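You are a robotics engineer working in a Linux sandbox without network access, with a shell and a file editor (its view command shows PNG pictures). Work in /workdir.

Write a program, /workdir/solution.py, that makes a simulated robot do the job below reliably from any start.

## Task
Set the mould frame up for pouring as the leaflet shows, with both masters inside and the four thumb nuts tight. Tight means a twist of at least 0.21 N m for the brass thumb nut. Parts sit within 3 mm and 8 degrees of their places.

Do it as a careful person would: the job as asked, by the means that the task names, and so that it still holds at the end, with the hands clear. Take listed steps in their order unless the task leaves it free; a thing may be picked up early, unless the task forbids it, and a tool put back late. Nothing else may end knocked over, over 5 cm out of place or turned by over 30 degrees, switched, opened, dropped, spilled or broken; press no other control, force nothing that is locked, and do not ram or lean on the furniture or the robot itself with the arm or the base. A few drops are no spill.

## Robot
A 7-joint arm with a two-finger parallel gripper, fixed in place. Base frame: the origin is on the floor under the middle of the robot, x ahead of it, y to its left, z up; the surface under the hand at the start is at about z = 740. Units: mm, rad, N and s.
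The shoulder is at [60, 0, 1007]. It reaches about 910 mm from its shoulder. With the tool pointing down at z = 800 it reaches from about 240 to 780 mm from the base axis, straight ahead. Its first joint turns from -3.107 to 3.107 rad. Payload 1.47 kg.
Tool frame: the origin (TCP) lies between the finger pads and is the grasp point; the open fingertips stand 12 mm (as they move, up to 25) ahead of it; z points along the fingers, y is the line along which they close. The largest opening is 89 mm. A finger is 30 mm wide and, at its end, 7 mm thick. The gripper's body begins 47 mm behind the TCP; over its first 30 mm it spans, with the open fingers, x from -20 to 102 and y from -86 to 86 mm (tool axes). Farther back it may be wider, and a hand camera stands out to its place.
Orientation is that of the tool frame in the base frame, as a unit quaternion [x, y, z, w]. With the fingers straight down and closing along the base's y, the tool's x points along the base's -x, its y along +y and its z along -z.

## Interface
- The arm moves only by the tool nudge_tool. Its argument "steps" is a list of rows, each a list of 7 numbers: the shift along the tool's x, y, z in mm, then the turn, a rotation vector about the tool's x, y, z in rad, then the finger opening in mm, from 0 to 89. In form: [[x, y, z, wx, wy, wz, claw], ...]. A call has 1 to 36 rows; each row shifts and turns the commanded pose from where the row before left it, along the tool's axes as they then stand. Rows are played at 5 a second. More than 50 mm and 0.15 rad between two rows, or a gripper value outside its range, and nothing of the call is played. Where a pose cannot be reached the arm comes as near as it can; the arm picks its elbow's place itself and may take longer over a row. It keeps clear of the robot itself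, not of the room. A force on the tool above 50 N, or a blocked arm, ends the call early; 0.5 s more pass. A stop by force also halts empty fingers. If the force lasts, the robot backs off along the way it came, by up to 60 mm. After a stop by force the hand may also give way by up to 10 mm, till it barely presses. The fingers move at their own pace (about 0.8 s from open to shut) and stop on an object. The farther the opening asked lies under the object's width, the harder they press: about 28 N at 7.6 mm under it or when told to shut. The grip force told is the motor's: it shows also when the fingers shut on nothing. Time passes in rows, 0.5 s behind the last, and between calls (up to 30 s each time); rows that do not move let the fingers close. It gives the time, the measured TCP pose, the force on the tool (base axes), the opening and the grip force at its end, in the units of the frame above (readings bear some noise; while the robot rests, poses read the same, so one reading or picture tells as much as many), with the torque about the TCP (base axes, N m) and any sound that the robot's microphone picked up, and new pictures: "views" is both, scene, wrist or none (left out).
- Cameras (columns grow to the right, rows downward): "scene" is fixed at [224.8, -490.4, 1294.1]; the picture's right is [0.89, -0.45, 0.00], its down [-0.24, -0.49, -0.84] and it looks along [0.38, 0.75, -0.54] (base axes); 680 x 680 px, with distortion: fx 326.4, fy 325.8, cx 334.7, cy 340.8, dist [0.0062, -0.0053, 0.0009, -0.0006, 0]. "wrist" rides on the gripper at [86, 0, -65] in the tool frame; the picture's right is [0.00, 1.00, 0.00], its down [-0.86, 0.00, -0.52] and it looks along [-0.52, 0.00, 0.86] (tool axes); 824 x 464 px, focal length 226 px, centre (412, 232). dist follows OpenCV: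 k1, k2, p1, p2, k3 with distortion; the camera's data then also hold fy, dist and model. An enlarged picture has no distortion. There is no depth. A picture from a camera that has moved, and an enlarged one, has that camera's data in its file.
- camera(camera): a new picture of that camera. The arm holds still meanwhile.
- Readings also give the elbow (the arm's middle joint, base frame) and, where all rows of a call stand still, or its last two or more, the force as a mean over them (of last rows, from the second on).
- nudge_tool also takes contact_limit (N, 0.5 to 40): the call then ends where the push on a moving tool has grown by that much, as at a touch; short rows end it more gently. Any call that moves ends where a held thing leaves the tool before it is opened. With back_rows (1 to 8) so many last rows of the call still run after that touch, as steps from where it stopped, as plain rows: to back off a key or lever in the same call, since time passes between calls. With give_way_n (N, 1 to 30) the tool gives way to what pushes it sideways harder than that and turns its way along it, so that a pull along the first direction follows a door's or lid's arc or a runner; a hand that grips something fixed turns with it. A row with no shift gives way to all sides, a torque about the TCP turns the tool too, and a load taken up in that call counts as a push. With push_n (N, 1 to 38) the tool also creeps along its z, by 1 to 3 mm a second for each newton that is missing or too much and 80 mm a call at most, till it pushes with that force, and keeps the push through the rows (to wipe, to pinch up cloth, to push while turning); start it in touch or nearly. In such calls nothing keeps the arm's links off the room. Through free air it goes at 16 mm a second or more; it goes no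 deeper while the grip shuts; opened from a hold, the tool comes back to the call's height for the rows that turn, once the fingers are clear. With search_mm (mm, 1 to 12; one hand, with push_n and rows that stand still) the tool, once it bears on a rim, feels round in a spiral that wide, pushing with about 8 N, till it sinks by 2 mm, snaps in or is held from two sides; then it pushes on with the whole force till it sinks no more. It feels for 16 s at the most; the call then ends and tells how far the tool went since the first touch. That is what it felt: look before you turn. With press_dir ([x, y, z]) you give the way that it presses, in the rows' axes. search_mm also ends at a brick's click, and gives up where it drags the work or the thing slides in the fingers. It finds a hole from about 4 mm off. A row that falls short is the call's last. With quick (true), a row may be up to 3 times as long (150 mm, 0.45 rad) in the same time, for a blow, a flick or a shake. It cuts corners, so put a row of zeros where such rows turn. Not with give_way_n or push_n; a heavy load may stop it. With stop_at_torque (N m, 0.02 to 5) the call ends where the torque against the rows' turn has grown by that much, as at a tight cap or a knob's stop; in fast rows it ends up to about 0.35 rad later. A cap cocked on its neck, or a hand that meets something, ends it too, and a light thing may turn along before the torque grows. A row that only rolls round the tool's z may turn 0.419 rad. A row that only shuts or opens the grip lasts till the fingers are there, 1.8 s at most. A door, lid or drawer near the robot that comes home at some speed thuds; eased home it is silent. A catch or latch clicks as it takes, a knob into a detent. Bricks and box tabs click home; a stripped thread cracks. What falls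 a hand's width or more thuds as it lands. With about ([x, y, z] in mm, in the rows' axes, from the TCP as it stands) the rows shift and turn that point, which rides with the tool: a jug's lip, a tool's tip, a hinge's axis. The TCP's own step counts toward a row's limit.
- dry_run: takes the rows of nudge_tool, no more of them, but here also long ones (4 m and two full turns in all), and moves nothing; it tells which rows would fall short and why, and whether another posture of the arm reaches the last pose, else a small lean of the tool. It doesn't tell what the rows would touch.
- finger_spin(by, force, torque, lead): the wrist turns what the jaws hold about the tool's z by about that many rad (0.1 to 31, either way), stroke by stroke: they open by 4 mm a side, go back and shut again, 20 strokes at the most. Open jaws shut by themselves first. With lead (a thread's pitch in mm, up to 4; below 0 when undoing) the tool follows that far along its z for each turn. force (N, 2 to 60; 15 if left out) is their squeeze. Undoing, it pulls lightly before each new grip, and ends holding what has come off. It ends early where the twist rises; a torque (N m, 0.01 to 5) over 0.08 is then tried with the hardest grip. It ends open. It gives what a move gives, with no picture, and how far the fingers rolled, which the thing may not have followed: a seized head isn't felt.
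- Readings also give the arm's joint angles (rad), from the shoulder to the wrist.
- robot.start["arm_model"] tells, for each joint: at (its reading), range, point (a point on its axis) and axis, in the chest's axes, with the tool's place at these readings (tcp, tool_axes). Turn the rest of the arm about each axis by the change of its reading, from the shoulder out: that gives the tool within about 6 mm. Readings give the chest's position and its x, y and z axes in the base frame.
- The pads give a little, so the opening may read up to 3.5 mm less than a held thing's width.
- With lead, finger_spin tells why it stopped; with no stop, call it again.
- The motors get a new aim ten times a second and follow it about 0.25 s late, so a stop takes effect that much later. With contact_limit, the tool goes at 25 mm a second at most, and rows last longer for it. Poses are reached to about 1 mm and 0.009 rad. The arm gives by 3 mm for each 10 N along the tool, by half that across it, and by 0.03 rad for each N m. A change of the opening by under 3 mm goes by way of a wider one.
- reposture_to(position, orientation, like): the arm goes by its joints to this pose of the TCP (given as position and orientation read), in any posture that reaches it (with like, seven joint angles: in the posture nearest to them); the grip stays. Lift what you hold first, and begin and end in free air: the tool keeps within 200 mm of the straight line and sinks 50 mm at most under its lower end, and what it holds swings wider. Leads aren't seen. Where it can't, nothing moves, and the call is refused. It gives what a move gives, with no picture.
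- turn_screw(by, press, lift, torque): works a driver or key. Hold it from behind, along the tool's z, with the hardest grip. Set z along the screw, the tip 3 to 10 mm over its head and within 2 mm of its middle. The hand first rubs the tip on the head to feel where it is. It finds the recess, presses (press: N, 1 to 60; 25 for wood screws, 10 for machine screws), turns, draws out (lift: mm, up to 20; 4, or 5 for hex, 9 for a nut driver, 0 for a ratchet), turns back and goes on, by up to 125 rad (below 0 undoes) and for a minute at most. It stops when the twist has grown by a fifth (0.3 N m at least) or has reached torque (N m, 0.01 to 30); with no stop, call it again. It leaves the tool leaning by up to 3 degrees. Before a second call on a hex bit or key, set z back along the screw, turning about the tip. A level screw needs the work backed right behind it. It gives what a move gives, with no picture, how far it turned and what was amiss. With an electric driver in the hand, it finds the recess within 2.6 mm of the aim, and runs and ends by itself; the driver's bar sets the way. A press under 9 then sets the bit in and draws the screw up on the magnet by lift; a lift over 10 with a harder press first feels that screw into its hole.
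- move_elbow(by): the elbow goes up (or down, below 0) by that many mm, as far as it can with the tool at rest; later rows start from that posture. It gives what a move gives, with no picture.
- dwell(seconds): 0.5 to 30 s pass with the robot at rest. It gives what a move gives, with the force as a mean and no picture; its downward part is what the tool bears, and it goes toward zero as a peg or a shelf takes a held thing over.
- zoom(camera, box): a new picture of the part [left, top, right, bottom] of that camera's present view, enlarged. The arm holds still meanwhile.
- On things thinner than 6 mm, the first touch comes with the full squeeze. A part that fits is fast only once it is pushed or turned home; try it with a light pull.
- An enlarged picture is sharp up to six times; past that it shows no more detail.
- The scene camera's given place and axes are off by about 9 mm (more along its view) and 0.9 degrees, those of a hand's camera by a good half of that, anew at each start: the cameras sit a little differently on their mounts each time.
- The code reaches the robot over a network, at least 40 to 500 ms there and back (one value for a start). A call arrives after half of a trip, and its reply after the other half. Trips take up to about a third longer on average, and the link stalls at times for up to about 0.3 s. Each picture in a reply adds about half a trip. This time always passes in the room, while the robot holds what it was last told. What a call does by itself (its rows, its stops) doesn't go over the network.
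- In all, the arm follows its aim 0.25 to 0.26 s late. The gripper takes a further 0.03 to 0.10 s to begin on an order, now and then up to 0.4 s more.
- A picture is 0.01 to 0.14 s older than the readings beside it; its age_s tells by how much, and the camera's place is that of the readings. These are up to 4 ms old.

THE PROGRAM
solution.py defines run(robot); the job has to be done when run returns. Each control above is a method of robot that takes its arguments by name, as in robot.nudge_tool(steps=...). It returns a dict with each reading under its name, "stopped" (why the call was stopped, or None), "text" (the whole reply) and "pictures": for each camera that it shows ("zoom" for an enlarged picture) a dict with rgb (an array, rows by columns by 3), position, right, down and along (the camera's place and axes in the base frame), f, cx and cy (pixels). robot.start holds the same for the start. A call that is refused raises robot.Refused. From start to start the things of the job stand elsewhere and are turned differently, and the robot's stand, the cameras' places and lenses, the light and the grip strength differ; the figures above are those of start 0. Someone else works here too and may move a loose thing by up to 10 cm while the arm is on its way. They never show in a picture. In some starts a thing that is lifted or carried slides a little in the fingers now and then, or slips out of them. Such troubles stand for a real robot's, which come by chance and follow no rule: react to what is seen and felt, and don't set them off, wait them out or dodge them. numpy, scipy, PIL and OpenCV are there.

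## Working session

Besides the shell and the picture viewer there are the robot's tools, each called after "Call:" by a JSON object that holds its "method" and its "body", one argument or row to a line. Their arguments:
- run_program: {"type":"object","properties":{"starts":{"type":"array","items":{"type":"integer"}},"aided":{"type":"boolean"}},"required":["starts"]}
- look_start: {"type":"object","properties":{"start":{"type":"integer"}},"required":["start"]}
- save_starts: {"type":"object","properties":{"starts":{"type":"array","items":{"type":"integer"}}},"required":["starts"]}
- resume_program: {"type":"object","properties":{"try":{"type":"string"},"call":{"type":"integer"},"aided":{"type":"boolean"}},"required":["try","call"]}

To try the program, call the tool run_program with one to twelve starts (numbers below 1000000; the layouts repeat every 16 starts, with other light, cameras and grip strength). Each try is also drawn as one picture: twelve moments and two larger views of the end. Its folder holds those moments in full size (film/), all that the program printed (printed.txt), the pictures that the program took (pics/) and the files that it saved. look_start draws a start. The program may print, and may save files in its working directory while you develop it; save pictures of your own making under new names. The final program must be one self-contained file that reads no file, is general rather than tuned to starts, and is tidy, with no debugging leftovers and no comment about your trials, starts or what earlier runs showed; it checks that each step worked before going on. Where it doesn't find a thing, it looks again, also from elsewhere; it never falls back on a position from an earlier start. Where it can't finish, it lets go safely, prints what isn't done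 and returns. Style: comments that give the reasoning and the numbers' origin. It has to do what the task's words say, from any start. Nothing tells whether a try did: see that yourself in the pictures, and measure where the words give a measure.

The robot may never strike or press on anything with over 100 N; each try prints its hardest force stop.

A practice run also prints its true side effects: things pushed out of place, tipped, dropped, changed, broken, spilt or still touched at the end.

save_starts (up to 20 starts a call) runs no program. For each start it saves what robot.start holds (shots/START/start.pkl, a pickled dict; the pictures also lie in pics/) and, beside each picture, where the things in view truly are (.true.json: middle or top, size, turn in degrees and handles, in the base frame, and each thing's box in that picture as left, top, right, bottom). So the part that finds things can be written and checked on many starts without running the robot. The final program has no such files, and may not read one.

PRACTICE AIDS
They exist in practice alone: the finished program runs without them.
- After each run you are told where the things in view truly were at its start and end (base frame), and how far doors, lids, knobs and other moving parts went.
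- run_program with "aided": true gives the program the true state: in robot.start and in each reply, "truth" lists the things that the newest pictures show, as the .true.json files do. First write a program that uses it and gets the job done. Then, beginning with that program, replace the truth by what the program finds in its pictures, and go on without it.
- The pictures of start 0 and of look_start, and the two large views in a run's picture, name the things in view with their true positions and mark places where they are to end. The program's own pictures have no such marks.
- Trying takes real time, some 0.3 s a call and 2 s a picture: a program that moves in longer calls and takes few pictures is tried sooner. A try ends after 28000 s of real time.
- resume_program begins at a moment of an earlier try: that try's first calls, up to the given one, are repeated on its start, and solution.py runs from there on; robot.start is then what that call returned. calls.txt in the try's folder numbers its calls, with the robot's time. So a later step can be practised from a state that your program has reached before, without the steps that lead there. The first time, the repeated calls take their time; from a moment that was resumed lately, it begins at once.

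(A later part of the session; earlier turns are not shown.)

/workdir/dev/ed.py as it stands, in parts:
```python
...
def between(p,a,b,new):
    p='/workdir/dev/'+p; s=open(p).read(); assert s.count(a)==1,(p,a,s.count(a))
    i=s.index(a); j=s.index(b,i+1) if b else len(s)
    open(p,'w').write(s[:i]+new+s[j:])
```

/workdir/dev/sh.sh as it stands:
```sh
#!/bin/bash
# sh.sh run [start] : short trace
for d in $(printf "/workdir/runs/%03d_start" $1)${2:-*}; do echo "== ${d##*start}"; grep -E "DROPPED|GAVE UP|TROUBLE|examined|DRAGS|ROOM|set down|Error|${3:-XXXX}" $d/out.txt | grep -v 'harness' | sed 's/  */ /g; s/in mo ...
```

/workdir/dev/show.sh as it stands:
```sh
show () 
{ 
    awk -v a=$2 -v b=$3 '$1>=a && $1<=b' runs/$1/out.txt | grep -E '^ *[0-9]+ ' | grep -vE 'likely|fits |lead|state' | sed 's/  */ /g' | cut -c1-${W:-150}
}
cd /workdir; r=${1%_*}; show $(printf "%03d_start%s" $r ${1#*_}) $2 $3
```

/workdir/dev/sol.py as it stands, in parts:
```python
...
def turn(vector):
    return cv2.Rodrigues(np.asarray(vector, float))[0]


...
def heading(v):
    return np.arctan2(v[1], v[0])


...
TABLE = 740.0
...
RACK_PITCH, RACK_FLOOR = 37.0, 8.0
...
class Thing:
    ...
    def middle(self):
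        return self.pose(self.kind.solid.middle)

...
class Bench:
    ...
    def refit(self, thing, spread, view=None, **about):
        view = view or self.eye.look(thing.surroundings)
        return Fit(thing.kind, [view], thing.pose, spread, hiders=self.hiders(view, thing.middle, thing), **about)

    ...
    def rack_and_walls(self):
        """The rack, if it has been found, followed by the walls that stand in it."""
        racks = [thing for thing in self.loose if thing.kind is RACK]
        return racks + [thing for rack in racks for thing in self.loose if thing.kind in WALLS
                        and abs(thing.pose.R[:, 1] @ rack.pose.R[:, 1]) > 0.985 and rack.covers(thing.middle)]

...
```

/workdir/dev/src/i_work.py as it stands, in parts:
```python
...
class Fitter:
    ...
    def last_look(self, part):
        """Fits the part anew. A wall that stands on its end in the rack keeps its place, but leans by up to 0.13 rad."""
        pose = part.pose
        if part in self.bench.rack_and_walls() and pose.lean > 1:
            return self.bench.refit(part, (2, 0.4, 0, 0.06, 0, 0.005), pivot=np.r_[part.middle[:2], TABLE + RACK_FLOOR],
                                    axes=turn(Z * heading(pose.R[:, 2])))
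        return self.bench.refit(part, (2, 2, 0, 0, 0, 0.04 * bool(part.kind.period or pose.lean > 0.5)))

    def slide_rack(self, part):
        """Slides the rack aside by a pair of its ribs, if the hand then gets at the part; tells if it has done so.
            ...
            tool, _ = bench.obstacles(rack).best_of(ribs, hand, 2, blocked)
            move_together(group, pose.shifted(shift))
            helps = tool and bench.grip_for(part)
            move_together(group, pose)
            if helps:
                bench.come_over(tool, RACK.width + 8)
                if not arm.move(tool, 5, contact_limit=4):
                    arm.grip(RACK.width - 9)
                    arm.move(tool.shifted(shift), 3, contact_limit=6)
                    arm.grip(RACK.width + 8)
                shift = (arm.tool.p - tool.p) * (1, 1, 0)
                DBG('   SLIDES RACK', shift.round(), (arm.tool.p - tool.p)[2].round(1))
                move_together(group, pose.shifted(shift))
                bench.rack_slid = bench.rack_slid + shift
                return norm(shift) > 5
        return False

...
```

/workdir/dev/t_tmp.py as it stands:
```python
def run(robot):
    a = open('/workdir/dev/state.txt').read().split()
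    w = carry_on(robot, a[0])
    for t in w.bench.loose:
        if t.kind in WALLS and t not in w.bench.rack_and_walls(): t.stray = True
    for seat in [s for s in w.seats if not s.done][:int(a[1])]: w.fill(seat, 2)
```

```bash
cd /workdir/dev; ./show.sh 43_0 0 400 | head -40; echo "041_start5/state592.pkl 1" > state.txt
```

```text
 5 rack 0.64 [1. 1. 0.] 132.0
 5 rack [0.8 0.8 0. ] [-0.9 -0.5 0. ]
 10 SLIDES RACK [ 7. -9. -0.] -0.1
 23 examined short wall [484. 208. 740.] [490. 198. 756.9] 90 0.89 0.89 0.95
 26 rack 0.63 [1. 1. 0.] 130.0
 26 rack [0.8 0.8 0. ] [ 0. -1.1 0. ]
 31 SLIDES RACK [ 22. -18. 0.] 0.0
 44 examined short wall [490. 198. 740.] [489.8 198.3 756.9] 90 0.9 0.9 0.97
 47 rack 0.65 [1. 1. 0.] 130.0
 47 rack [0. 0. 0.] [-0.3 -0.1 0. ]
 52 short wall [490. 198. 757.] seen [-0. 0. 0.] 0.99 1.0 w 59.0 73.0 tilt 90 2 gap 7.3
 56 width 59.3 [ 0.1 0. -0. ] [-0.3 -0.2 -0.5] 22.6 [ 0.7 0.4 -0.3 2.2 0.2 0.6 -2. ]
 61 hold [0.33 0.24 0.26] [0.33 0.24 0.34] -9.0 0.88 0.88 
 65 first [ 0.3 -0.2 0.2]
 65 set down 90 [577.2 -57.1 747.2] [ 0.2 -0.1 0.1] 22 True [ 0.5 0.8 -0.7 1.7 0.5 1.2 -0.3]
 71 rack 0.69 [1. 1. 0.] 130.0
 71 rack [0. 0. 0.] [-0.5 0.2 0. ]
 71 relax True [ 0.347 -0.072 -0.113 2.354 -0.003 0.607 0.002]
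 76 relaxed [ 0.2 -0.4 0. 2.9 0. -0.6 -0. ] None
 80 short wall [577. -57. 743.] seen [-0.7 0.1 0. ] 0.91 1.0 w 59.0 73.0 tilt 90 62 gap 23.9
 83 width 59.0 [-0.1 -0.1 0. ] [-0.2 -0.3 -0.2] 25.0 [ 0. 0.8 -0.1 2.6 0. -1.4 0.1]
 85 relax False [ 0.035 0.309 -0.157 2.794 -0.037 -1.047 0.059]
 90 relaxed [-0.1 -0. 0. 1.8 0. 1.3 0. ] None
 93 hold [-0.03 -0.21 -0.88] [-0.26 -0.21 -0.93] -10.0 0.97 0.98 
 96 first [0.4 1.2 7.8]
 96 touch 0 [0.4 1.2 7.8]
 97 down [1. 1.1 1.1] [-0. -0. -1.] False
 98 down [1.2 1.1 0.7] [-0. 0. 1.] False
 98 set down 90 [545. 89.7 792.7] [0.9 0.8 0.8] 28 False [ 0.1 0.7 0.2 1.5 -0.3 1.4 -0.3]
 103 rack 0.68 [1. 1. 0.] 130.0
 103 rack [0.8 0.8 0. ] [ 0. -0. 0.]
 107 short wall [546. 91. 792.] seen [-4.4 -4.6 -0.4] 0.44 0.36 w 5 19 tilt 28 62 gap 10.9
 120 examined short wall [546. 91. 740.] [540.7 84.7 792. ] 90 0.56 0.56 0.84
 123 rack 0.67 [-1. 1. 0.] 130.0
 123 rack [0. 0. 0.] [-0.3 -0.3 0. ]
 129 short wall [540. 84. 792.] seen [ 0.1 0.4 -0. ] 0.86 0.98 w 5 19 tilt 28 62 gap 12.0
 131 width 4.7 [-0.2 0.1 0.3] [0.2 0.1 0.7] 26.6 [-0.4 1. 0.3 1.2 0.5 1.7 -2.6]
 136 hold [-0.11 0.08 -0.04] [ 0.03 0.07 -0.11] -6.0 0.92 0.91 
 140 first [ 0.6 -0.1 12.9]
 143 touch 3 [ 0.5 -2.4 10.2]
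```

```bash
cd /workdir/dev; sed -i 's/arm.move(tool.shifted(shift), 3, contact_limit=6)/arm.move(tool.shifted(shift + Z), 3, contact_limit=10)/' src/i_work.py; ./build.sh dev/t_state.py dev/t_tmp.py; OMP_NUM_THREADS=1 python3 o_log.py 43_0 5 8 | cut -c1-170
```

```text
2461 solution.py
5 nudge_ 22 {'contact_limit': 4} 691.7 [514.5, 114.6, 780.0] [-0.3, 0.7, 0.3] [0.01, -0.02, 0.02] 28.5 0.1  
6 nudge_ 1 {} 692.8 [514.7, 114.4, 781.2] [0.31, -0.1, 0.18] [-0.02, 0.03, -0.01] 20.8 24.8  
7 nudge_ 14 {'contact_limit': 6} 694.6 [523.9, 106.1, 781.2] [-0.5, -1.1, 2.5] [0.04, -0.09, -0.05] 20.8 24.4 stopped in row 6: the force on the tool changed by as much a
8 nudge_ 1 {} 695.8 [522.6, 106.7, 779.4] [0.28, -0.28, 0.88] [0.04, 0.0, 0.0] 28.1 0.0  
```

Call:
{"method": "resume_program", "body": {
  "try": "041_start5",
  "call": 592,
  "aided": true
}}

```text
start 5: the program ran to its end; ended at 1061 s after 77 calls; force stops 0; side effects: none; picture: runs/044_start5/film.png
truly, at the start (base frame, mm): mould frame base middle [426.0, 426.0, 788.0], turned -46.0 degrees; toadstool master middle [90.0, 543.0, 762.0], turned -155.0 degrees; acorn master middle [359.0, 276.0, 762.0], turned 129.0 degrees; blue register key middle [260.0, 467.0, 751.0], turned -40.0 degrees; blue register key middle [438.0, 251.0, 751.0], turned 125.0 degrees; blue register key middle [340.0, 376.0, 751.0], turned 137.0 degrees; blue register key middle [693.0, 182.0, 751.0], turned 107.0 degrees; slotted corner post middle [324.0, 784.0, 770.0], turned 26.0 degrees; slotted corner post middle [190.0, 472.0, 770.0], turned 5.0 degrees; slotted corner post middle [139.0, 633.0, 770.0], turned -178.0 degrees; slotted corner post middle [277.0, 353.0, 770.0], turned -120.0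 degrees; short acrylic wall middle [498.0, 267.0, 778.0], turned -45.0 degrees; short acrylic wall middle [524.0, 293.0, 778.0], turned -45.0 degrees; long acrylic wall middle [550.0, 319.0, 778.0], turned -45.0 degrees; long acrylic wall middle [576.0, 345.0, 778.0], turned -45.0 degrees; teal top plate middle [271.0, 599.0, 758.0], turned -47.0 degrees
truly, at the end (base frame, mm): 
0 troubles
```

```bash
cd /workdir/dev; ./show.sh 44_5 0 400 | grep -vE 'rack|relax|width|first|down \[' | head -30
```

```text
 10 SLIDES RACK [ -0. -40. 0.] 0.9
 23 examined short wall [526. 399. 740.] [526.1 399.2 768.8] 163 0.83 0.83 0.88
 32 short wall [526. 399. 769.] seen [-0.3 0.1 0. ] 0.96 0.75 w 5 19 tilt 0 17 gap 7.8
 40 hold [ 0.37 -0.23 0.1 ] [-0.14 -0.22 0.65] 7.0 0.84 0.83 
 44 touch 0 [0.5 0.5 8.1]
 45 set down 0 [500.8 228.6 777.7] [0.8 0.2 0.3] 0 False [ 0.9 0.3 -0.3 2.2 0.2 0.7 1.2]
 54 short wall [501. 229. 778.] seen [-2.5 -2.4 0. ] 0.62 0.64 w 5 19 tilt 0 0 gap 24.6
 63 base [ 0.1 -0.33 0. ] 0 0.96 0.49
 65 hold [-0.13 -0.17 0.03] [-0.43 -0.13 1.01] 1.0 0.93 0.95 
 71 touch 0 [ 0.2 0.3 55.3]
 77 base [-0.07 0.1 0. ] 0 0.99 0.69
 77 sits [0.63 0.09 0.47] 0.5 0.98 0.43
```

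```bash
cd /workdir/dev; python3 - <<'E'
from ed import *
between('src/i_work.py','    def last_look(self, part):','    def slide_rack(','''    def last_look(self, part):
        """Fits the part anew. A wall that has come back into the rack keeps to its slot, but may lean by 0.14 rad."""
        bench, pose = self.bench, part.pose
        if part.stray and part in bench.rack_and_walls():
            return bench.refit(part, (2, 0.7, 0, 0.07, 0, 0.005), axes=turn(Z * (heading(pose.R[:, 1]) - np.pi / 2)),
                               pivot=np.r_[part.middle[:2], TABLE + RACK_FLOOR])
        return bench.refit(part, (2, 2, 0, 0, 0, 0.04 * bool(part.kind.period or pose.lean > 0.5)))

''')
E
./build.sh
```

```text
2436 solution.py
```

Call:
{"method": "run_program", "body": {
  "starts": [48,49,50,51,52,53,54,55,56,57,58,59]
}}

```text
start 48: the program ran to its end; ended at 1463 s after 685 calls; force stops 0; side effects: none; picture: runs/045_start48/film.png
truly, at the start (base frame, mm): mould frame base middle [435.0, 274.0, 788.0], turned -53.0 degrees; toadstool master middle [262.0, 209.0, 762.0], turned -45.0 degrees; acorn master middle [318.0, 188.0, 762.0], turned 17.0 degrees; blue register key middle [219.0, 302.0, 751.0], turned -161.0 degrees; blue register key middle [789.0, 85.0, 751.0], turned 173.0 degrees; blue register key middle [384.0, 116.0, 751.0], turned -151.0 degrees; blue register key middle [675.0, 112.0, 751.0], turned -26.0 degrees; slotted corner post middle [299.0, 251.0, 770.0], turned 47.0 degrees; slotted corner post middle [180.0, 354.0, 770.0], turned 156.0 degrees; slotted corner post middle [234.0, 508.0, 770.0], turned 26.0 degrees; slotted corner post middle [364.0, 160.0, 770.0], turned 47.0 degrees; short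 acrylic wall middle [516.0, 116.0, 778.0], turned -49.0 degrees; short acrylic wall middle [543.0, 140.0, 778.0], turned -49.0 degrees; long acrylic wall middle [571.0, 165.0, 778.0], turned -49.0 degrees; long acrylic wall middle [599.0, 189.0, 778.0], turned -49.0 degrees; teal top plate middle [300.0, 409.0, 758.0], turned -45.0 degrees
truly, at the end (base frame, mm): mould frame base middle [434.0, 274.0, 788.0], turned -53.0 degrees; toadstool master middle [420.0, 293.0, 779.0], turned 3.0 degrees; acorn master middle [449.0, 255.0, 779.0], turned 84.0 degrees; blue register key middle [386.0, 289.0, 768.0], turned 107.0 degrees; blue register key middle [482.0, 260.0, 768.0], turned 121.0 degrees; blue register key middle [434.0, 324.0, 768.0], turned -154.0 degrees; blue register key middle [435.0, 225.0, 768.0], turned 93.0 degrees; slotted corner post middle [435.0, 357.0, 787.0], turned 131.0 degrees; slotted corner post middle [434.0, 192.0, 787.0], turned 132.0 degrees; slotted corner post middle [514.0, 253.0, 787.0], turned -144.0 degrees; slotted corner post middle [355.0, 295.0, 787.0], turned 35.0 degrees; short acrylic wall middle [395.0, 326.0, 787.0], turned 37.0 degrees; short acrylic wall middle [474.0, 223.0, 787.0], turned 37.0 degrees; long acrylic wall middle [394.0, 243.0, 787.0], turned -53.0 degrees; long acrylic wall middle [475.0, 305.0, 787.0], turned -53.0 degrees; teal top plate middle [435.0, 274.0, 821.0], turned -53.0 degrees
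The mould frame is set up for pouring.
 0 troubles

start 49: the program ran to its end; ended at 1437 s after 593 calls; force stops 0; side effects: none; picture: runs/045_start49/film.png
truly, at the start (base frame, mm): mould frame base middle [380.0, 338.0, 788.0], turned -51.0 degrees; toadstool master middle [320.0, 206.0, 762.0], turned -157.0 degrees; acorn master middle [404.0, 99.0, 762.0], turned -170.0 degrees; blue register key middle [533.0, 96.0, 751.0], turned -42.0 degrees; blue register key middle [539.0, 0.0, 751.0], turned 60.0 degrees; blue register key middle [377.0, 158.0, 751.0], turned -4.0 degrees; blue register key middle [712.0, 155.0, 751.0], turned 43.0 degrees; slotted corner post middle [138.0, 525.0, 770.0], turned 142.0 degrees; slotted corner post middle [124.0, 350.0, 770.0], turned -167.0 degrees; slotted corner post middle [90.0, 398.0, 770.0], turned 46.0 degrees; slotted corner post middle [229.0, 294.0, 770.0], turned -65.0 degrees; short acrylic wall middle [466.0, 162.0, 778.0], turned -51.0 degrees; short acrylic wall middle [495.0, 185.0, 778.0], turned -51.0 degrees; long acrylic wall middle [523.0, 209.0, 778.0], turned -51.0 degrees; long acrylic wall middle [552.0, 232.0, 778.0], turned -51.0 degrees; teal top plate middle [201.0, 430.0, 758.0], turned -43.0 degrees
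truly, at the end (base frame, mm): mould frame base middle [379.0, 338.0, 788.0], turned -51.0 degrees; toadstool master middle [364.0, 355.0, 779.0], turned -47.0 degrees; acorn master middle [394.0, 320.0, 779.0], turned -150.0 degrees; blue register key middle [381.0, 287.0, 768.0], turned 87.0 degrees; blue register key middle [376.0, 387.0, 768.0], turned -1.0 degrees; blue register key middle [331.0, 350.0, 768.0], turned -54.0 degrees; blue register key middle [427.0, 326.0, 768.0], turned 112.0 degrees; slotted corner post middle [458.0, 319.0, 787.0], turned 130.0 degrees; slotted corner post middle [375.0, 420.0, 787.0], turned -142.0 degrees; slotted corner post middle [381.0, 255.0, 787.0], turned 40.0 degrees; slotted corner post middle [298.0, 356.0, 787.0], turned -143.0 degrees; short acrylic wall middle [337.0, 388.0, 787.0], turned 39.0 degrees; short acrylic wall middle [420.0, 287.0, 787.0], turned 40.0 degrees; long acrylic wall middle [339.0, 305.0, 787.0], turned 130.0 degrees; long acrylic wall middle [417.0, 370.0, 787.0], turned 130.0 degrees; teal top plate middle [379.0, 338.0, 821.0], turned -51.0 degrees
The mould frame is set up for pouring.
 0 troubles

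start 50: the program ran to its end; ended at 1353 s after 631 calls; force stops 0; side effects: none; picture: runs/045_start50/film.png
truly, at the start (base frame, mm): mould frame base middle [448.0, -69.0, 788.0], turned -92.0 degrees; toadstool master middle [299.0, -168.0, 762.0], turned 58.0 degrees; acorn master middle [324.0, -9.0, 762.0], turned 31.0 degrees; blue register key middle [346.0, -95.0, 751.0], turned 174.0 degrees; blue register key middle [423.0, -200.0, 751.0], turned -178.0 degrees; blue register key middle [308.0, -109.0, 751.0], turned 99.0 degrees; blue register key middle [547.0, -435.0, 751.0], turned -128.0 degrees; slotted corner post middle [525.0, 238.0, 770.0], turned -177.0 degrees; slotted corner post middle [300.0, -69.0, 770.0], turned -120.0 degrees; slotted corner post middle [291.0, -242.0, 770.0], turned -126.0 degrees; slotted corner post middle [300.0, 267.0, 770.0], turned 91.0 degrees; short acrylic wall middle [402.0, -284.0, 778.0], turned -85.0 degrees; short acrylic wall middle [438.0, -280.0, 778.0], turned -85.0 degrees; long acrylic wall middle [475.0, -277.0, 778.0], turned -85.0 degrees; long acrylic wall middle [512.0, -273.0, 778.0], turned -85.0 degrees; teal top plate middle [399.0, 134.0, 758.0], turned -95.0 degrees
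truly, at the end (base frame, mm): mould frame base middle [447.0, -69.0, 788.0], turned -91.0 degrees; toadstool master middle [448.0, -46.0, 779.0], turned 177.0 degrees; acorn master middle [447.0, -93.0, 779.0], turned -10.0 degrees; blue register key middle [478.0, -30.0, 768.0], turned 85.0 degrees; blue register key middle [417.0, -107.0, 768.0], turned -79.0 degrees; blue register key middle [418.0, -28.0, 768.0], turned 169.0 degrees; blue register key middle [477.0, -109.0, 768.0], turned 71.0 degrees; slotted corner post middle [496.0, -135.0, 787.0], turned 93.0 degrees; slotted corner post middle [398.0, -2.0, 787.0], turned 176.0 degrees; slotted corner post middle [498.0, -5.0, 787.0], turned -3.0 degrees; slotted corner post middle [396.0, -133.0, 787.0], turned -1.0 degrees; short acrylic wall middle [448.0, -4.0, 787.0], turned -1.0 degrees; short acrylic wall middle [446.0, -135.0, 787.0], turned -1.0 degrees; long acrylic wall middle [396.0, -68.0, 787.0], turned -91.0 degrees; long acrylic wall middle [496.0, -70.0, 787.0], turned -91.0 degrees; teal top plate middle [448.0, -69.0, 821.0], turned -91.0 degrees
The mould frame is set up for pouring.
 0 troubles

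start 51: the program ran to its end; ended at 1415 s after 621 calls; force stops 0; side effects: none; picture: runs/045_start51/film.png
truly, at the start (base frame, mm): mould frame base middle [302.0, 344.0, 788.0], turned -50.0 degrees; toadstool master middle [102.0, 416.0, 762.0], turned -153.0 degrees; acorn master middle [156.0, 307.0, 762.0], turned 102.0 degrees; blue register key middle [344.0, 124.0, 751.0], turned 124.0 degrees; blue register key middle [395.0, 138.0, 751.0], turned -138.0 degrees; blue register key middle [531.0, 91.0, 751.0], turned -154.0 degrees; blue register key middle [592.0, 235.0, 751.0], turned -22.0 degrees; slotted corner post middle [161.0, 381.0, 770.0], turned -19.0 degrees; slotted corner post middle [87.0, 620.0, 770.0], turned 138.0 degrees; slotted corner post middle [36.0, 484.0, 770.0], turned -26.0 degrees; slotted corner post middle [246.0, 245.0, 770.0], turned -143.0 degrees; short acrylic wall middle [427.0, 196.0, 778.0], turned -45.0 degrees; short acrylic wall middle [453.0, 222.0, 778.0], turned -45.0 degrees; long acrylic wall middle [479.0, 248.0, 778.0], turned -45.0 degrees; long acrylic wall middle [505.0, 275.0, 778.0], turned -45.0 degrees; teal top plate middle [168.0, 528.0, 758.0], turned -35.0 degrees
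truly, at the end (base frame, mm): mould frame base middle [301.0, 344.0, 788.0], turned -50.0 degrees; toadstool master middle [287.0, 362.0, 779.0], turned -153.0 degrees; acorn master middle [316.0, 326.0, 779.0], turned 71.0 degrees; blue register key middle [252.0, 356.0, 768.0], turned 125.0 degrees; blue register key middle [298.0, 393.0, 768.0], turned 92.0 degrees; blue register key middle [303.0, 294.0, 768.0], turned -115.0 degrees; blue register key middle [349.0, 333.0, 768.0], turned 145.0 degrees; slotted corner post middle [297.0, 427.0, 787.0], turned -140.0 degrees; slotted corner post middle [380.0, 327.0, 787.0], turned 40.0 degrees; slotted corner post middle [304.0, 262.0, 787.0], turned -50.0 degrees; slotted corner post middle [220.0, 362.0, 787.0], turned -140.0 degrees; short acrylic wall middle [259.0, 394.0, 787.0], turned 40.0 degrees; short acrylic wall middle [342.0, 295.0, 787.0], turned 40.0 degrees; long acrylic wall middle [261.0, 313.0, 787.0], turned 130.0 degrees; long acrylic wall middle [338.0, 377.0, 787.0], turned 130.0 degrees; teal top plate middle [300.0, 345.0, 821.0], turned -50.0 degrees
The mould frame is set up for pouring.
 0 troubles

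start 52: the program ran to its end; ended at 1606 s after 830 calls; force stops 0; side effects: none; picture: runs/045_start52/film.png
truly, at the start (base frame, mm): mould frame base middle [458.0, -43.0, 788.0], turned -88.0 degrees; toadstool master middle [287.0, -54.0, 762.0], turned 148.0 degrees; acorn master middle [325.0, 4.0, 762.0], turned 116.0 degrees; blue register key middle [335.0, -92.0, 751.0], turned 57.0 degrees; blue register key middle [310.0, -177.0, 751.0], turned 55.0 degrees; blue register key middle [526.0, -329.0, 751.0], turned 37.0 degrees; blue register key middle [389.0, -368.0, 751.0], turned -74.0 degrees; slotted corner post middle [294.0, 172.0, 770.0], turned -118.0 degrees; slotted corner post middle [321.0, 101.0, 770.0], turned 74.0 degrees; slotted corner post middle [467.0, 288.0, 770.0], turned 168.0 degrees; slotted corner post middle [327.0, 54.0, 770.0], turned 72.0 degrees; short acrylic wall middle [368.0, -240.0, 778.0], turned -97.0 degrees; short acrylic wall middle [405.0, -245.0, 778.0], turned -97.0 degrees; long acrylic wall middle [441.0, -249.0, 778.0], turned -97.0 degrees; long acrylic wall middle [478.0, -254.0, 778.0], turned -97.0 degrees; teal top plate middle [464.0, 168.0, 758.0], turned -85.0 degrees
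truly, at the end (base frame, mm): mould frame base middle [457.0, -42.0, 788.0], turned -88.0 degrees; toadstool master middle [457.0, -19.0, 779.0], turned 60.0 degrees; acorn master middle [459.0, -66.0, 779.0], turned 39.0 degrees; blue register key middle [425.0, -3.0, 768.0], turned 63.0 degrees; blue register key middle [485.0, -1.0, 768.0], turned 7.0 degrees; blue register key middle [489.0, -81.0, 768.0], turned 138.0 degrees; blue register key middle [429.0, -83.0, 768.0], turned 67.0 degrees; slotted corner post middle [410.0, -109.0, 787.0], turned -177.0 degrees; slotted corner post middle [505.0, 25.0, 787.0], turned -179.0 degrees; slotted corner post middle [510.0, -105.0, 787.0], turned 1.0 degrees; slotted corner post middle [404.0, 21.0, 787.0], turned 92.0 degrees; short acrylic wall middle [454.0, 24.0, 787.0], turned 2.0 degrees; short acrylic wall middle [461.0, -107.0, 787.0], turned 2.0 degrees; long acrylic wall middle [407.0, -45.0, 787.0], turned -88.0 degrees; long acrylic wall middle [507.0, -41.0, 787.0], turned -87.0 degrees; teal top plate middle [458.0, -41.0, 821.0], turned -88.0 degrees
The mould frame is set up for pouring.
 2 troubles

start 53: the program ran to its end; ended at 1521 s after 717 calls; force stops 0; side effects: none; picture: runs/045_start53/film.png
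truly, at the start (base frame, mm): mould frame base middle [426.0, 426.0, 788.0], turned -46.0 degrees; toadstool master middle [90.0, 543.0, 762.0], turned -155.0 degrees; acorn master middle [359.0, 276.0, 762.0], turned 129.0 degrees; blue register key middle [260.0, 467.0, 751.0], turned -40.0 degrees; blue register key middle [438.0, 251.0, 751.0], turned 125.0 degrees; blue register key middle [340.0, 376.0, 751.0], turned 137.0 degrees; blue register key middle [693.0, 182.0, 751.0], turned 107.0 degrees; slotted corner post middle [324.0, 784.0, 770.0], turned 26.0 degrees; slotted corner post middle [190.0, 472.0, 770.0], turned 5.0 degrees; slotted corner post middle [139.0, 633.0, 770.0], turned -178.0 degrees; slotted corner post middle [277.0, 353.0, 770.0], turned -120.0 degrees; short acrylic wall middle [498.0, 267.0, 778.0], turned -45.0 degrees; short acrylic wall middle [524.0, 293.0, 778.0], turned -45.0 degrees; long acrylic wall middle [550.0, 319.0, 778.0], turned -45.0 degrees; long acrylic wall middle [576.0, 345.0, 778.0], turned -45.0 degrees; teal top plate middle [271.0, 599.0, 758.0], turned -47.0 degrees
truly, at the end (base frame, mm): mould frame base middle [426.0, 426.0, 788.0], turned -46.0 degrees; toadstool master middle [411.0, 443.0, 779.0], turned -132.0 degrees; acorn master middle [443.0, 409.0, 779.0], turned 104.0 degrees; blue register key middle [432.0, 377.0, 768.0], turned -17.0 degrees; blue register key middle [377.0, 434.0, 768.0], turned 100.0 degrees; blue register key middle [420.0, 475.0, 768.0], turned 32.0 degrees; blue register key middle [475.0, 418.0, 768.0], turned -121.0 degrees; slotted corner post middle [508.0, 413.0, 787.0], turned 43.0 degrees; slotted corner post middle [417.0, 508.0, 787.0], turned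 44.0 degrees; slotted corner post middle [435.0, 345.0, 787.0], turned -137.0 degrees; slotted corner post middle [345.0, 439.0, 787.0], turned -45.0 degrees; short acrylic wall middle [381.0, 473.0, 787.0], turned 44.0 degrees; short acrylic wall middle [471.0, 378.0, 787.0], turned 43.0 degrees; long acrylic wall middle [390.0, 392.0, 787.0], turned 134.0 degrees; long acrylic wall middle [462.0, 460.0, 787.0], turned 134.0 degrees; teal top plate middle [426.0, 425.0, 821.0], turned -46.0 degrees
The mould frame is set up for pouring.
 1 troubles

start 54: the program ran to its end; ended at 1370 s after 621 calls; force stops 0; side effects: none; picture: runs/045_start54/film.png
truly, at the start (base frame, mm): mould frame base middle [461.0, -35.0, 788.0], turned -87.0 degrees; toadstool master middle [306.0, -57.0, 762.0], turned -122.0 degrees; acorn master middle [312.0, 3.0, 762.0], turned 173.0 degrees; blue register key middle [369.0, -157.0, 751.0], turned -160.0 degrees; blue register key middle [366.0, -370.0, 751.0], turned 110.0 degrees; blue register key middle [328.0, -145.0, 751.0], turned -127.0 degrees; blue register key middle [509.0, -371.0, 751.0], turned 59.0 degrees; slotted corner post middle [376.0, 292.0, 770.0], turned 89.0 degrees; slotted corner post middle [316.0, 202.0, 770.0], turned -113.0 degrees; slotted corner post middle [316.0, 315.0, 770.0], turned -150.0 degrees; slotted corner post middle [286.0, 258.0, 770.0], turned -54.0 degrees; short acrylic wall middle [399.0, -254.0, 778.0], turned -77.0 degrees; short acrylic wall middle [435.0, -245.0, 778.0], turned -77.0 degrees; long acrylic wall middle [471.0, -237.0, 778.0], turned -77.0 degrees; long acrylic wall middle [507.0, -228.0, 778.0], turned -77.0 degrees; teal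 top plate middle [419.0, 164.0, 758.0], turned -85.0 degrees
truly, at the end (base frame, mm): mould frame base middle [460.0, -34.0, 788.0], turned -87.0 degrees; toadstool master middle [460.0, -12.0, 779.0], turned -49.0 degrees; acorn master middle [462.0, -57.0, 779.0], turned 105.0 degrees; blue register key middle [487.0, 8.0, 768.0], turned 173.0 degrees; blue register key middle [433.0, -76.0, 768.0], turned -167.0 degrees; blue register key middle [428.0, 4.0, 768.0], turned -134.0 degrees; blue register key middle [493.0, -72.0, 768.0], turned 172.0 degrees; slotted corner post middle [513.0, -97.0, 787.0], turned -85.0 degrees; slotted corner post middle [407.0, 28.0, 787.0], turned -86.0 degrees; slotted corner post middle [414.0, -102.0, 787.0], turned -178.0 degrees; slotted corner post middle [506.0, 34.0, 787.0], turned 0.0 degrees; short acrylic wall middle [456.0, 31.0, 787.0], turned 3.0 degrees; short acrylic wall middle [464.0, -99.0, 787.0], turned 3.0 degrees; long acrylic wall middle [410.0, -37.0, 787.0], turned -87.0 degrees; long acrylic wall middle [510.0, -32.0, 787.0], turned -87.0 degrees; teal top plate middle [460.0, -35.0, 821.0], turned -87.0 degrees
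The mould frame is set up for pouring.
 0 troubles

start 55: the program ran to its end; ended at 1646 s after 667 calls; force stops 0; side effects: none; picture: runs/045_start55/film.png
truly, at the start (base frame, mm): mould frame base middle [329.0, 408.0, 788.0], turned -47.0 degrees; toadstool master middle [502.0, 199.0, 762.0], turned -106.0 degrees; acorn master middle [53.0, 594.0, 762.0], turned -144.0 degrees; blue register key middle [522.0, 143.0, 751.0], turned -82.0 degrees; blue register key middle [639.0, 348.0, 751.0], turned 162.0 degrees; blue register key middle [417.0, 152.0, 751.0], turned -102.0 degrees; blue register key middle [302.0, 266.0, 751.0], turned -22.0 degrees; slotted corner post middle [166.0, 380.0, 770.0], turned 38.0 degrees; slotted corner post middle [208.0, 792.0, 770.0], turned 13.0 degrees; slotted corner post middle [338.0, 213.0, 770.0], turned 10.0 degrees; slotted corner post middle [20.0, 523.0, 770.0], turned 52.0 degrees; short acrylic wall middle [427.0, 267.0, 778.0], turned -45.0 degrees; short acrylic wall middle [453.0, 293.0, 778.0], turned -45.0 degrees; long acrylic wall middle [479.0, 319.0, 778.0], turned -45.0 degrees; long acrylic wall middle [505.0, 345.0, 778.0], turned -45.0 degrees; teal top plate middle [186.0, 553.0, 758.0], turned -49.0 degrees
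truly, at the end (base frame, mm): mould frame base middle [328.0, 408.0, 788.0], turned -47.0 degrees; toadstool master middle [312.0, 424.0, 779.0], turned 27.0 degrees; acorn master middle [345.0, 390.0, 779.0], turned 127.0 degrees; blue register key middle [333.0, 358.0, 768.0], turned 41.0 degrees; blue register key middle [376.0, 399.0, 768.0], turned -34.0 degrees; blue register key middle [322.0, 457.0, 768.0], turned 168.0 degrees; blue register key middle [278.0, 417.0, 768.0], turned -100.0 degrees; slotted corner post middle [319.0, 489.0, 787.0], turned -47.0 degrees; slotted corner post middle [408.0, 394.0, 787.0], turned 133.0 degrees; slotted corner post middle [247.0, 422.0, 787.0], turned 43.0 degrees; slotted corner post middle [335.0, 327.0, 787.0], turned 42.0 degrees; short acrylic wall middle [283.0, 455.0, 787.0], turned 43.0 degrees; short acrylic wall middle [371.0, 361.0, 787.0], turned 43.0 degrees; long acrylic wall middle [291.0, 375.0, 787.0], turned 133.0 degrees; long acrylic wall middle [363.0, 442.0, 787.0], turned 133.0 degrees; teal top plate middle [327.0, 409.0, 821.0], turned -47.0 degrees
The mould frame is set up for pouring.
 0 troubles

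start 56: the program ran to its end; ended at 1723 s after 659 calls; force stops 0; side effects: none; picture: runs/045_start56/film.png
truly, at the start (base frame, mm): mould frame base middle [403.0, 357.0, 788.0], turned -37.0 degrees; toadstool master middle [381.0, 171.0, 762.0], turned -94.0 degrees; acorn master middle [552.0, 43.0, 762.0], turned 2.0 degrees; blue register key middle [564.0, 137.0, 751.0], turned -43.0 degrees; blue register key middle [429.0, 204.0, 751.0], turned 102.0 degrees; blue register key middle [660.0, 288.0, 751.0], turned 54.0 degrees; blue register key middle [591.0, 117.0, 751.0], turned -7.0 degrees; slotted corner post middle [187.0, 388.0, 770.0], turned -28.0 degrees; slotted corner post middle [77.0, 502.0, 770.0], turned 71.0 degrees; slotted corner post middle [135.0, 559.0, 770.0], turned -170.0 degrees; slotted corner post middle [144.0, 455.0, 770.0], turned -100.0 degrees; short acrylic wall middle [504.0, 193.0, 778.0], turned -48.0 degrees; short acrylic wall middle [531.0, 218.0, 778.0], turned -48.0 degrees; long acrylic wall middle [559.0, 243.0, 778.0], turned -48.0 degrees; long acrylic wall middle [586.0, 268.0, 778.0], turned -48.0 degrees; teal top plate middle [268.0, 516.0, 758.0], turned -51.0 degrees
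truly, at the end (base frame, mm): mould frame base middle [402.0, 357.0, 788.0], turned -37.0 degrees; toadstool master middle [385.0, 370.0, 779.0], turned -141.0 degrees; acorn master middle [421.0, 343.0, 779.0], turned 56.0 degrees; blue register key middle [389.0, 405.0, 768.0], turned -49.0 degrees; blue register key middle [353.0, 357.0, 768.0], turned 95.0 degrees; blue register key middle [452.0, 357.0, 768.0], turned -101.0 degrees; blue register key middle [417.0, 309.0, 768.0], turned 106.0 degrees; slotted corner post middle [320.0, 357.0, 787.0], turned -37.0 degrees; slotted corner post middle [425.0, 278.0, 787.0], turned 52.0 degrees; slotted corner post middle [485.0, 358.0, 787.0], turned 51.0 degrees; slotted corner post middle [381.0, 436.0, 787.0], turned -123.0 degrees; short acrylic wall middle [350.0, 397.0, 787.0], turned 52.0 degrees; short acrylic wall middle [455.0, 318.0, 787.0], turned 53.0 degrees; long acrylic wall middle [373.0, 317.0, 787.0], turned -37.0 degrees; long acrylic wall middle [433.0, 397.0, 787.0], turned -37.0 degrees; teal top plate middle [403.0, 357.0, 821.0], turned -37.0 degrees
The mould frame is set up for pouring.
 0 troubles

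start 57: the program ran to its end; ended at 3283 s after 1828 calls; force stops 0; side effects: frame funnel on the floor; picture: runs/045_start57/film.png
truly, at the start (base frame, mm): mould frame base middle [382.0, 281.0, 788.0], turned -36.0 degrees; toadstool master middle [396.0, 80.0, 762.0], turned 82.0 degrees; acorn master middle [568.0, 50.0, 762.0], turned -42.0 degrees; blue register key middle [276.0, 209.0, 751.0], turned -138.0 degrees; blue register key middle [511.0, -19.0, 751.0], turned -92.0 degrees; blue register key middle [298.0, 147.0, 751.0], turned -66.0 degrees; blue register key middle [431.0, 45.0, 751.0], turned -172.0 degrees; slotted corner post middle [107.0, 391.0, 770.0], turned 21.0 degrees; slotted corner post middle [117.0, 474.0, 770.0], turned -143.0 degrees; slotted corner post middle [141.0, 363.0, 770.0], turned -29.0 degrees; slotted corner post middle [346.0, 633.0, 770.0], turned 103.0 degrees; short acrylic wall middle [498.0, 128.0, 778.0], turned -45.0 degrees; short acrylic wall middle [524.0, 154.0, 778.0], turned -45.0 degrees; long acrylic wall middle [550.0, 180.0, 778.0], turned -45.0 degrees; long acrylic wall middle [576.0, 206.0, 778.0], turned -45.0 degrees; teal top plate middle [241.0, 425.0, 758.0], turned -36.0 degrees
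truly, at the end (base frame, mm): mould frame base middle [381.0, 281.0, 788.0], turned -36.0 degrees; toadstool master middle [363.0, 293.0, 779.0], turned 47.0 degrees; acorn master middle [400.0, 268.0, 779.0], turned -124.0 degrees; blue register key middle [365.0, 329.0, 768.0], turned 158.0 degrees; blue register key middle [431.0, 282.0, 768.0], turned 142.0 degrees; blue register key middle [331.0, 280.0, 768.0], turned -92.0 degrees; blue register key middle [396.0, 234.0, 768.0], turned -63.0 degrees; slotted corner post middle [299.0, 278.0, 787.0], turned 54.0 degrees; slotted corner post middle [404.0, 202.0, 787.0], turned 143.0 degrees; slotted corner post middle [358.0, 360.0, 787.0], turned -37.0 degrees; slotted corner post middle [463.0, 283.0, 787.0], turned 53.0 degrees; short acrylic wall middle [328.0, 319.0, 787.0], turned 54.0 degrees; short acrylic wall middle [434.0, 243.0, 787.0], turned 54.0 degrees; long acrylic wall middle [351.0, 241.0, 787.0], turned -36.0 degrees; long acrylic wall middle [411.0, 321.0, 787.0], turned -36.0 degrees; teal top plate middle [381.0, 281.0, 821.0], turned -36.0 degrees
Stopped: no funnel is to be seen.
 11 troubles

start 58: the program ran to its end; ended at 1508 s after 636 calls; force stops 0; side effects: none; picture: runs/045_start58/film.png
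truly, at the start (base frame, mm): mould frame base middle [367.0, 357.0, 788.0], turned -44.0 degrees; toadstool master middle [117.0, 352.0, 762.0], turned -117.0 degrees; acorn master middle [279.0, 265.0, 762.0], turned 124.0 degrees; blue register key middle [532.0, 94.0, 751.0], turned -116.0 degrees; blue register key middle [685.0, 291.0, 751.0], turned 134.0 degrees; blue register key middle [688.0, 174.0, 751.0], turned 168.0 degrees; blue register key middle [685.0, 118.0, 751.0], turned -17.0 degrees; slotted corner post middle [202.0, 273.0, 770.0], turned -154.0 degrees; slotted corner post middle [188.0, 625.0, 770.0], turned -59.0 degrees; slotted corner post middle [342.0, 186.0, 770.0], turned -55.0 degrees; slotted corner post middle [119.0, 431.0, 770.0], turned -168.0 degrees; short acrylic wall middle [456.0, 169.0, 778.0], turned -39.0 degrees; short acrylic wall middle [480.0, 198.0, 778.0], turned -39.0 degrees; long acrylic wall middle [503.0, 227.0, 778.0], turned -39.0 degrees; long acrylic wall middle [526.0, 255.0, 778.0], turned -39.0 degrees; teal top plate middle [215.0, 491.0, 758.0], turned -50.0 degrees
truly, at the end (base frame, mm): mould frame base middle [367.0, 357.0, 788.0], turned -44.0 degrees; toadstool master middle [350.0, 373.0, 779.0], turned -81.0 degrees; acorn master middle [384.0, 341.0, 779.0], turned 120.0 degrees; blue register key middle [317.0, 363.0, 768.0], turned -80.0 degrees; blue register key middle [416.0, 351.0, 768.0], turned -29.0 degrees; blue register key middle [374.0, 309.0, 768.0], turned -136.0 degrees; blue register key middle [359.0, 406.0, 768.0], turned -110.0 degrees; slotted corner post middle [285.0, 367.0, 787.0], turned -134.0 degrees; slotted corner post middle [448.0, 348.0, 787.0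], turned -42.0 degrees; slotted corner post middle [355.0, 438.0, 787.0], turned 44.0 degrees; slotted corner post middle [378.0, 276.0, 787.0], turned 135.0 degrees; short acrylic wall middle [320.0, 403.0, 787.0], turned 46.0 degrees; short acrylic wall middle [414.0, 311.0, 787.0], turned 46.0 degrees; long acrylic wall middle [331.0, 322.0, 787.0], turned 136.0 degrees; long acrylic wall middle [401.0, 393.0, 787.0], turned 136.0 degrees; teal top plate middle [366.0, 358.0, 821.0], turned -44.0 degrees
The mould frame is set up for pouring.
 0 troubles

start 59: the program ran to its end; ended at 1580 s after 708 calls; force stops 0; side effects: none; picture: runs/045_start59/film.png
truly, at the start (base frame, mm): mould frame base middle [443.0, 262.0, 788.0], turned -45.0 degrees; toadstool master middle [202.0, 294.0, 762.0], turned 41.0 degrees; acorn master middle [264.0, 230.0, 762.0], turned -125.0 degrees; blue register key middle [302.0, 267.0, 751.0], turned -128.0 degrees; blue register key middle [718.0, 70.0, 751.0], turned 157.0 degrees; blue register key middle [324.0, 146.0, 751.0], turned -36.0 degrees; blue register key middle [494.0, -25.0, 751.0], turned -24.0 degrees; slotted corner post middle [156.0, 325.0, 770.0], turned 147.0 degrees; slotted corner post middle [178.0, 444.0, 770.0], turned -116.0 degrees; slotted corner post middle [177.0, 382.0, 770.0], turned 121.0 degrees; slotted corner post middle [409.0, 104.0, 770.0], turned 18.0 degrees; short acrylic wall middle [513.0, 36.0, 778.0], turned -54.0 degrees; short acrylic wall middle [543.0, 58.0, 778.0], turned -54.0 degrees; long acrylic wall middle [573.0, 80.0, 778.0], turned -54.0 degrees; long acrylic wall middle [603.0, 101.0, 778.0], turned -54.0 degrees; teal top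 plate middle [305.0, 410.0, 758.0], turned -42.0 degrees
truly, at the end (base frame, mm): mould frame base middle [442.0, 262.0, 788.0], turned -45.0 degrees; toadstool master middle [427.0, 277.0, 779.0], turned -124.0 degrees; acorn master middle [460.0, 245.0, 779.0], turned -130.0 degrees; blue register key middle [435.0, 311.0, 768.0], turned 137.0 degrees; blue register key middle [491.0, 254.0, 768.0], turned -65.0 degrees; blue register key middle [393.0, 269.0, 768.0], turned -51.0 degrees; blue register key middle [448.0, 212.0, 768.0], turned 11.0 degrees; slotted corner post middle [361.0, 274.0, 787.0], turned 135.0 degrees; slotted corner post middle [523.0, 251.0, 787.0], turned 45.0 degrees; slotted corner post middle [452.0, 180.0, 787.0], turned -47.0 degrees; slotted corner post middle [431.0, 344.0, 787.0], turned 135.0 degrees; short acrylic wall middle [396.0, 309.0, 787.0], turned 45.0 degrees; short acrylic wall middle [488.0, 216.0, 787.0], turned 45.0 degrees; long acrylic wall middle [407.0, 227.0, 787.0], turned -45.0 degrees; long acrylic wall middle [477.0, 297.0, 787.0], turned -45.0 degrees; teal top plate middle [442.0, 262.0, 821.0], turned -45.0 degrees
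The mould frame is set up for pouring.
 2 troubles
```

```bash
cd /workdir/dev; for s in 52 53 59; do W=130 ./sh.sh 45 $s SLID; done; n=$(grep -n -m1 'funnel' ../runs/045_start57/out.txt | cut -d: -f2 | awk '{print $1}'); ./show.sh 45_57 $n 1100 | grep -vE 'relax' | head -70
```

```text
== 52
 249 hold [0.26 0.25 0.09] [-0.95 0.03 1.7 ] -12.0 0.51 0.64 SLID
 281 TROUBLE the arm was stopped on its way: stopped in row 9: the held thing left the tool; the commanded pose is now the measure
 314 examined corner post [354.1 44.7 770.3] 0 0.79 0.79 1.0
 356 hold [ 0.15 0.17 -0. ] [ -0.03 0.13 -13.35] 2.0 0.51 1.0 SLID
 657 TROUBLE the arm was stopped on its way: stopped in row 2: the held thing left the tool; the commanded pose is now the measure
 688 examined thumb nut [ 605.5 -297.9 746.4] 175 0.79 0.79 1.0
 708 set down 90 [ 376.7 -368.7 755.3] [-0.7 -0.7 -0. ] 28 True [-0.4 0.9 -0.7 1.5 0.5 1.5 -0.3]
 739 examined thumb nut [ 376.5 -369.2 754.1] 90 0.62 0.62 1.0
 764 set down 0 [ 378. -368.3 750. ] [ 0.7 -0.3 -0.1] 36 True [-0.8 0.9 -0. 1.3 0. 1.6 -0. ]
== 53
 352 examined corner post [324.1 783.6 769.6] 180 0.82 0.82 1.0
 368 set down 0 [599.6 204.9 769.8] [ 1. -0.1 -0.2] 45 True [-0.1 0.8 0.3 1.6 0.6 1.2 -2.2]
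 477 TROUBLE the arm was stopped on its way: stopped in row 2: the held thing left the tool; the commanded pose is now the measure
 510 hold [-0.68 -0.3 0.09] [-1.85 -0.36 1.68] 30.0 0.77 0.86 SLID
== 59
 280 TROUBLE the arm was stopped on its way: stopped in row 5: the held thing left the tool; the commanded pose is now the measure
 310 examined corner post [199.5 360.3 750.9] 90 0.94 0.94 1.0
 326 set down 0 [649.7 144.6 770.2] [ 0.1 -0.4 0.2] 45 True [ 0.1 1.2 -0.4 0.7 0.9 1.8 0.7]
 337 TROUBLE the arm was stopped on its way: stopped in row 5: the held thing left the tool; the commanded pose is now the measure
 367 examined corner post [622.2 170.4 751.4] 90 0.88 0.88 1.0
 384 set down 0 [690.7 102. 771.2] [-0.9 -0.3 1.2] 67 True [-0.5 1.3 0.7 0.9 0.4 1.4 -2.1]
 300 there funnel [0. 0.05 0. ]
 314 examined corner post [104. 393. 740.] [ 84. 435.1 750.8] 90 0.93 0.93 0.96
 314 survey lacks ['funnel'] 16
 329 survey lacks ['funnel'] 16
 342 examined funnel [402. 267. 740.] [400.6 261.9 809.6] 168 0.12 0.15 0.96
 366 examined funnel [145. 359. 740.] [146.4 360.1 765.8] 0 0.02 0.02 1.0
 417 examined funnel [745. 143. 740.] [744.6 205.5 754.2] 69 0.05 0.05 0.92
 422 corner post [ 84. 435. 751.] seen [-0.2 -0.4 0. ] 0.99 1.0 w 22 36 tilt 112 22 gap 1.3
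 426 width 21.9 [ 0.1 -0.2 -0. ] [-0.1 0.5 0.7] 22.4 [ 1.1 0.5 0.5 2. -0.4 1.1 -0. ]
 431 hold [ 0.33 -0.3 0.04] [ 0.37 -0.3 0.09] -2.0 0.99 0.99 
 437 first [ 0.5 -0.7 -0.7]
 437 set down 180 [602.1 73.3 773.2] [ 0.5 -0.6 -0.6] 68 True [-0.3 1.4 0.2 0.7 0.7 1.9 -2.4]
 443 corner post [602. 73. 770.] seen [0. 0.2 0. ] 0.99 1.0 w 22 36 tilt 0 0 gap 25.0
 445 width 21.6 [-0.1 0.1 -0.1] [-0.2 -0.4 0.5] 21.5 [ 0.4 0.5 -0.3 1.9 0.2 0.8 -0.5]
 450 base [ 0.03 -0.11 0. ] 0 0.81 0.57
 452 hold [ 0.38 -0.05 -0.12] [ 0.54 -0.06 -0.28] -4.0 0.97 0.97 
 458 first [-0.7 0. 75.3]
 458 touch 0 [-0.7 0. 75.3]
 459 down [ 0.2 -0.1 -0.2] [-1. 0. 1.] False
 464 base [-0.05 0.16 0. ] 1 0.99 0.68
 464 sits [-0.32 0.17 -1.96] -2.0 0.86 0.65
 468 corner post [107. 390. 770.] seen [ 0.5 -1.2 0. ] 0.26 1.0 w 22 36 tilt 0 0 gap 25.0
 481 examined corner post [107. 390. 740.] [110.9 371.5 750.9] 90 0.92 0.92 1.0
 485 corner post [111. 371. 751.] seen [ 0.1 -0.1 0. ] 1.0 1.0 w 22 36 tilt 54 36 gap 2.9
 487 width 22.3 [0.4 0. 0.5] [0.5 0.2 0.8] 21.1 [ 1.3 0.6 0.3 1.9 -0.3 1.3 -0.1]
 492 hold [ 0.36 -0.24 0. ] [ 0.38 -0.23 0.1 ] -1.0 0.85 0.83 
 497 first [ 0.5 0.3 -0.5]
 497 set down 0 [587.7 60.4 769.5] [ 0.5 0.5 -0.4] 54 True [ 0. 0.8 -0.3 1.7 1.1 1.5 -2.5]
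 503 corner post [588. 60. 770.] seen [-0.3 0.2 0. ] 0.99 1.0 w 22 36 tilt 0 0 gap 25.0
 507 width 21.9 [-0.2 0.2 0.1] [-0.3 -0.3 0.1] 22.8 [ 0.8 0.5 -0.7 2. 0.5 0.8 -0.3]
 512 base [ 0.14 -0.49 0. ] -1 0.99 0.45
 514 hold [ 0.46 -0.18 0.04] [ 0.47 -0.19 0.01] 1.0 1.0 1.0 
 519 first [ 0.5 0. 77.8]
 519 touch 0 [ 0.5 0. 77.8]
 520 down [-0. 0.3 -0.3] [-3. 1. -0.] False
 525 base [-0.28 0.55 0. ] 1 0.99 0.66
 525 sits [ 0.45 0.7 -1.22] -1.2 0.99 0.65
 529 corner post [117. 474. 770.] seen [0.3 0.1 0. ] 0.99 1.0 w 22 36 tilt 0 0 gap 25.0
 531 width 22.0 [0.1 0. 0. ] [ 0.2 -0.4 -0.8] 21.4 [ 1.7 0.3 -0.2 2.2 0.1 0.6 -0.8]
 536 base [0.28 0.1 0. ] 0 0.95 0.56
 538 hold [ 0.13 -0.13 -0. ] [ 0.21 -0.15 -3.63] -2.0 0.51 1.0 SLID
 544 first [-0.5 0.1 77.7]
 544 touch 0 [-0.5 0.1 77.7]
 545 down [-0.5 -0.4 -0.4] [-0. -0. 1.] False
 550 base [-0.34 -0.22 0. ] 0 1.0 0.66
 550 sits [ 0.52 -0.43 -1.58] -1.6 0.94 0.66
 554 corner post [346. 633. 770.] seen [0.3 0.3 0. ] 0.99 1.0 w 22 36 tilt 0 0 gap 17.1
 558 width 22.0 [-0.2 -0.1 0.2] [ 0.2 -0.1 0.5] 20.4 [ 1.3 1. -0.3 1. 0.3 1.2 -0.8]
 563 base [-0.28 -0.4 0. ] -1 0.98 0.42
 565 hold [ 0.32 -0.06 -0.04] [ 0.37 -0.06 -0.12] -2.0 1.0 1.0 
 571 first [-1.1 -0.1 75.9]
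 571 touch 0 [-1.1 -0.1 75.9]
 572 down [-0.4 0.4 2.1] [ 0. -1. 1.] True
 573 down [-0.4 0.4 2.1] [ 1. -0. 2.] False
 575 down [-0.5 0.5 2. ] [-0. -1. 8.] False
 577 down [-0.1 -0.3 1.7] [-0. 0. 5.] False
 579 down [ 0.1 -0.3 1.7] [-1. -0. 7.] False
 581 down [-0.1 -0.3 1.7] [ 0. -0. 5.] False
 583 down [-0. -0.4 1.7] [ 0. -0. 6.] False
 585 down [-0.2 -0.3 1.7] [-1. -2. 6.] False
 590 base [0.32 0.42 0. ] 1 1.0 0.66
 590 sits [ 0.51 0.34 -1.66] -1.7 0.9 0.69
 594 short wall [500. 126. 778.] seen [-2.8 1.8 0. ] 0.91 0.95 w 5 19 tilt 0 0 gap 11.5
 596 width 4.8 [0.2 0.1 0.1] [-0.3 -0.3 -0.6] 25.0 [ 0.9 0.2 -0.6 2.3 0.2 0.7 0.9]
 599 TROUBLE the arm was stopped on its way: stopped in row 9: the held thing left the tool; the commanded pose is now the measured one | stopped in r
 617 survey lacks ['short wall', 'funnel'] 11
 634 survey lacks ['short wall', 'funnel'] 11
 647 examined short wall [405. 229. 740.] [406.6 236.7 788.5] 139 0.95 0.95 0.89
 660 examined funnel [402. 267. 740.] [397.7 265.1 797.7] 171 0.17 0.17 0.79
 722 examined funnel [743. 141. 740.] [734.8 199.5 761.1] 46 0.07 0.07 0.86
```

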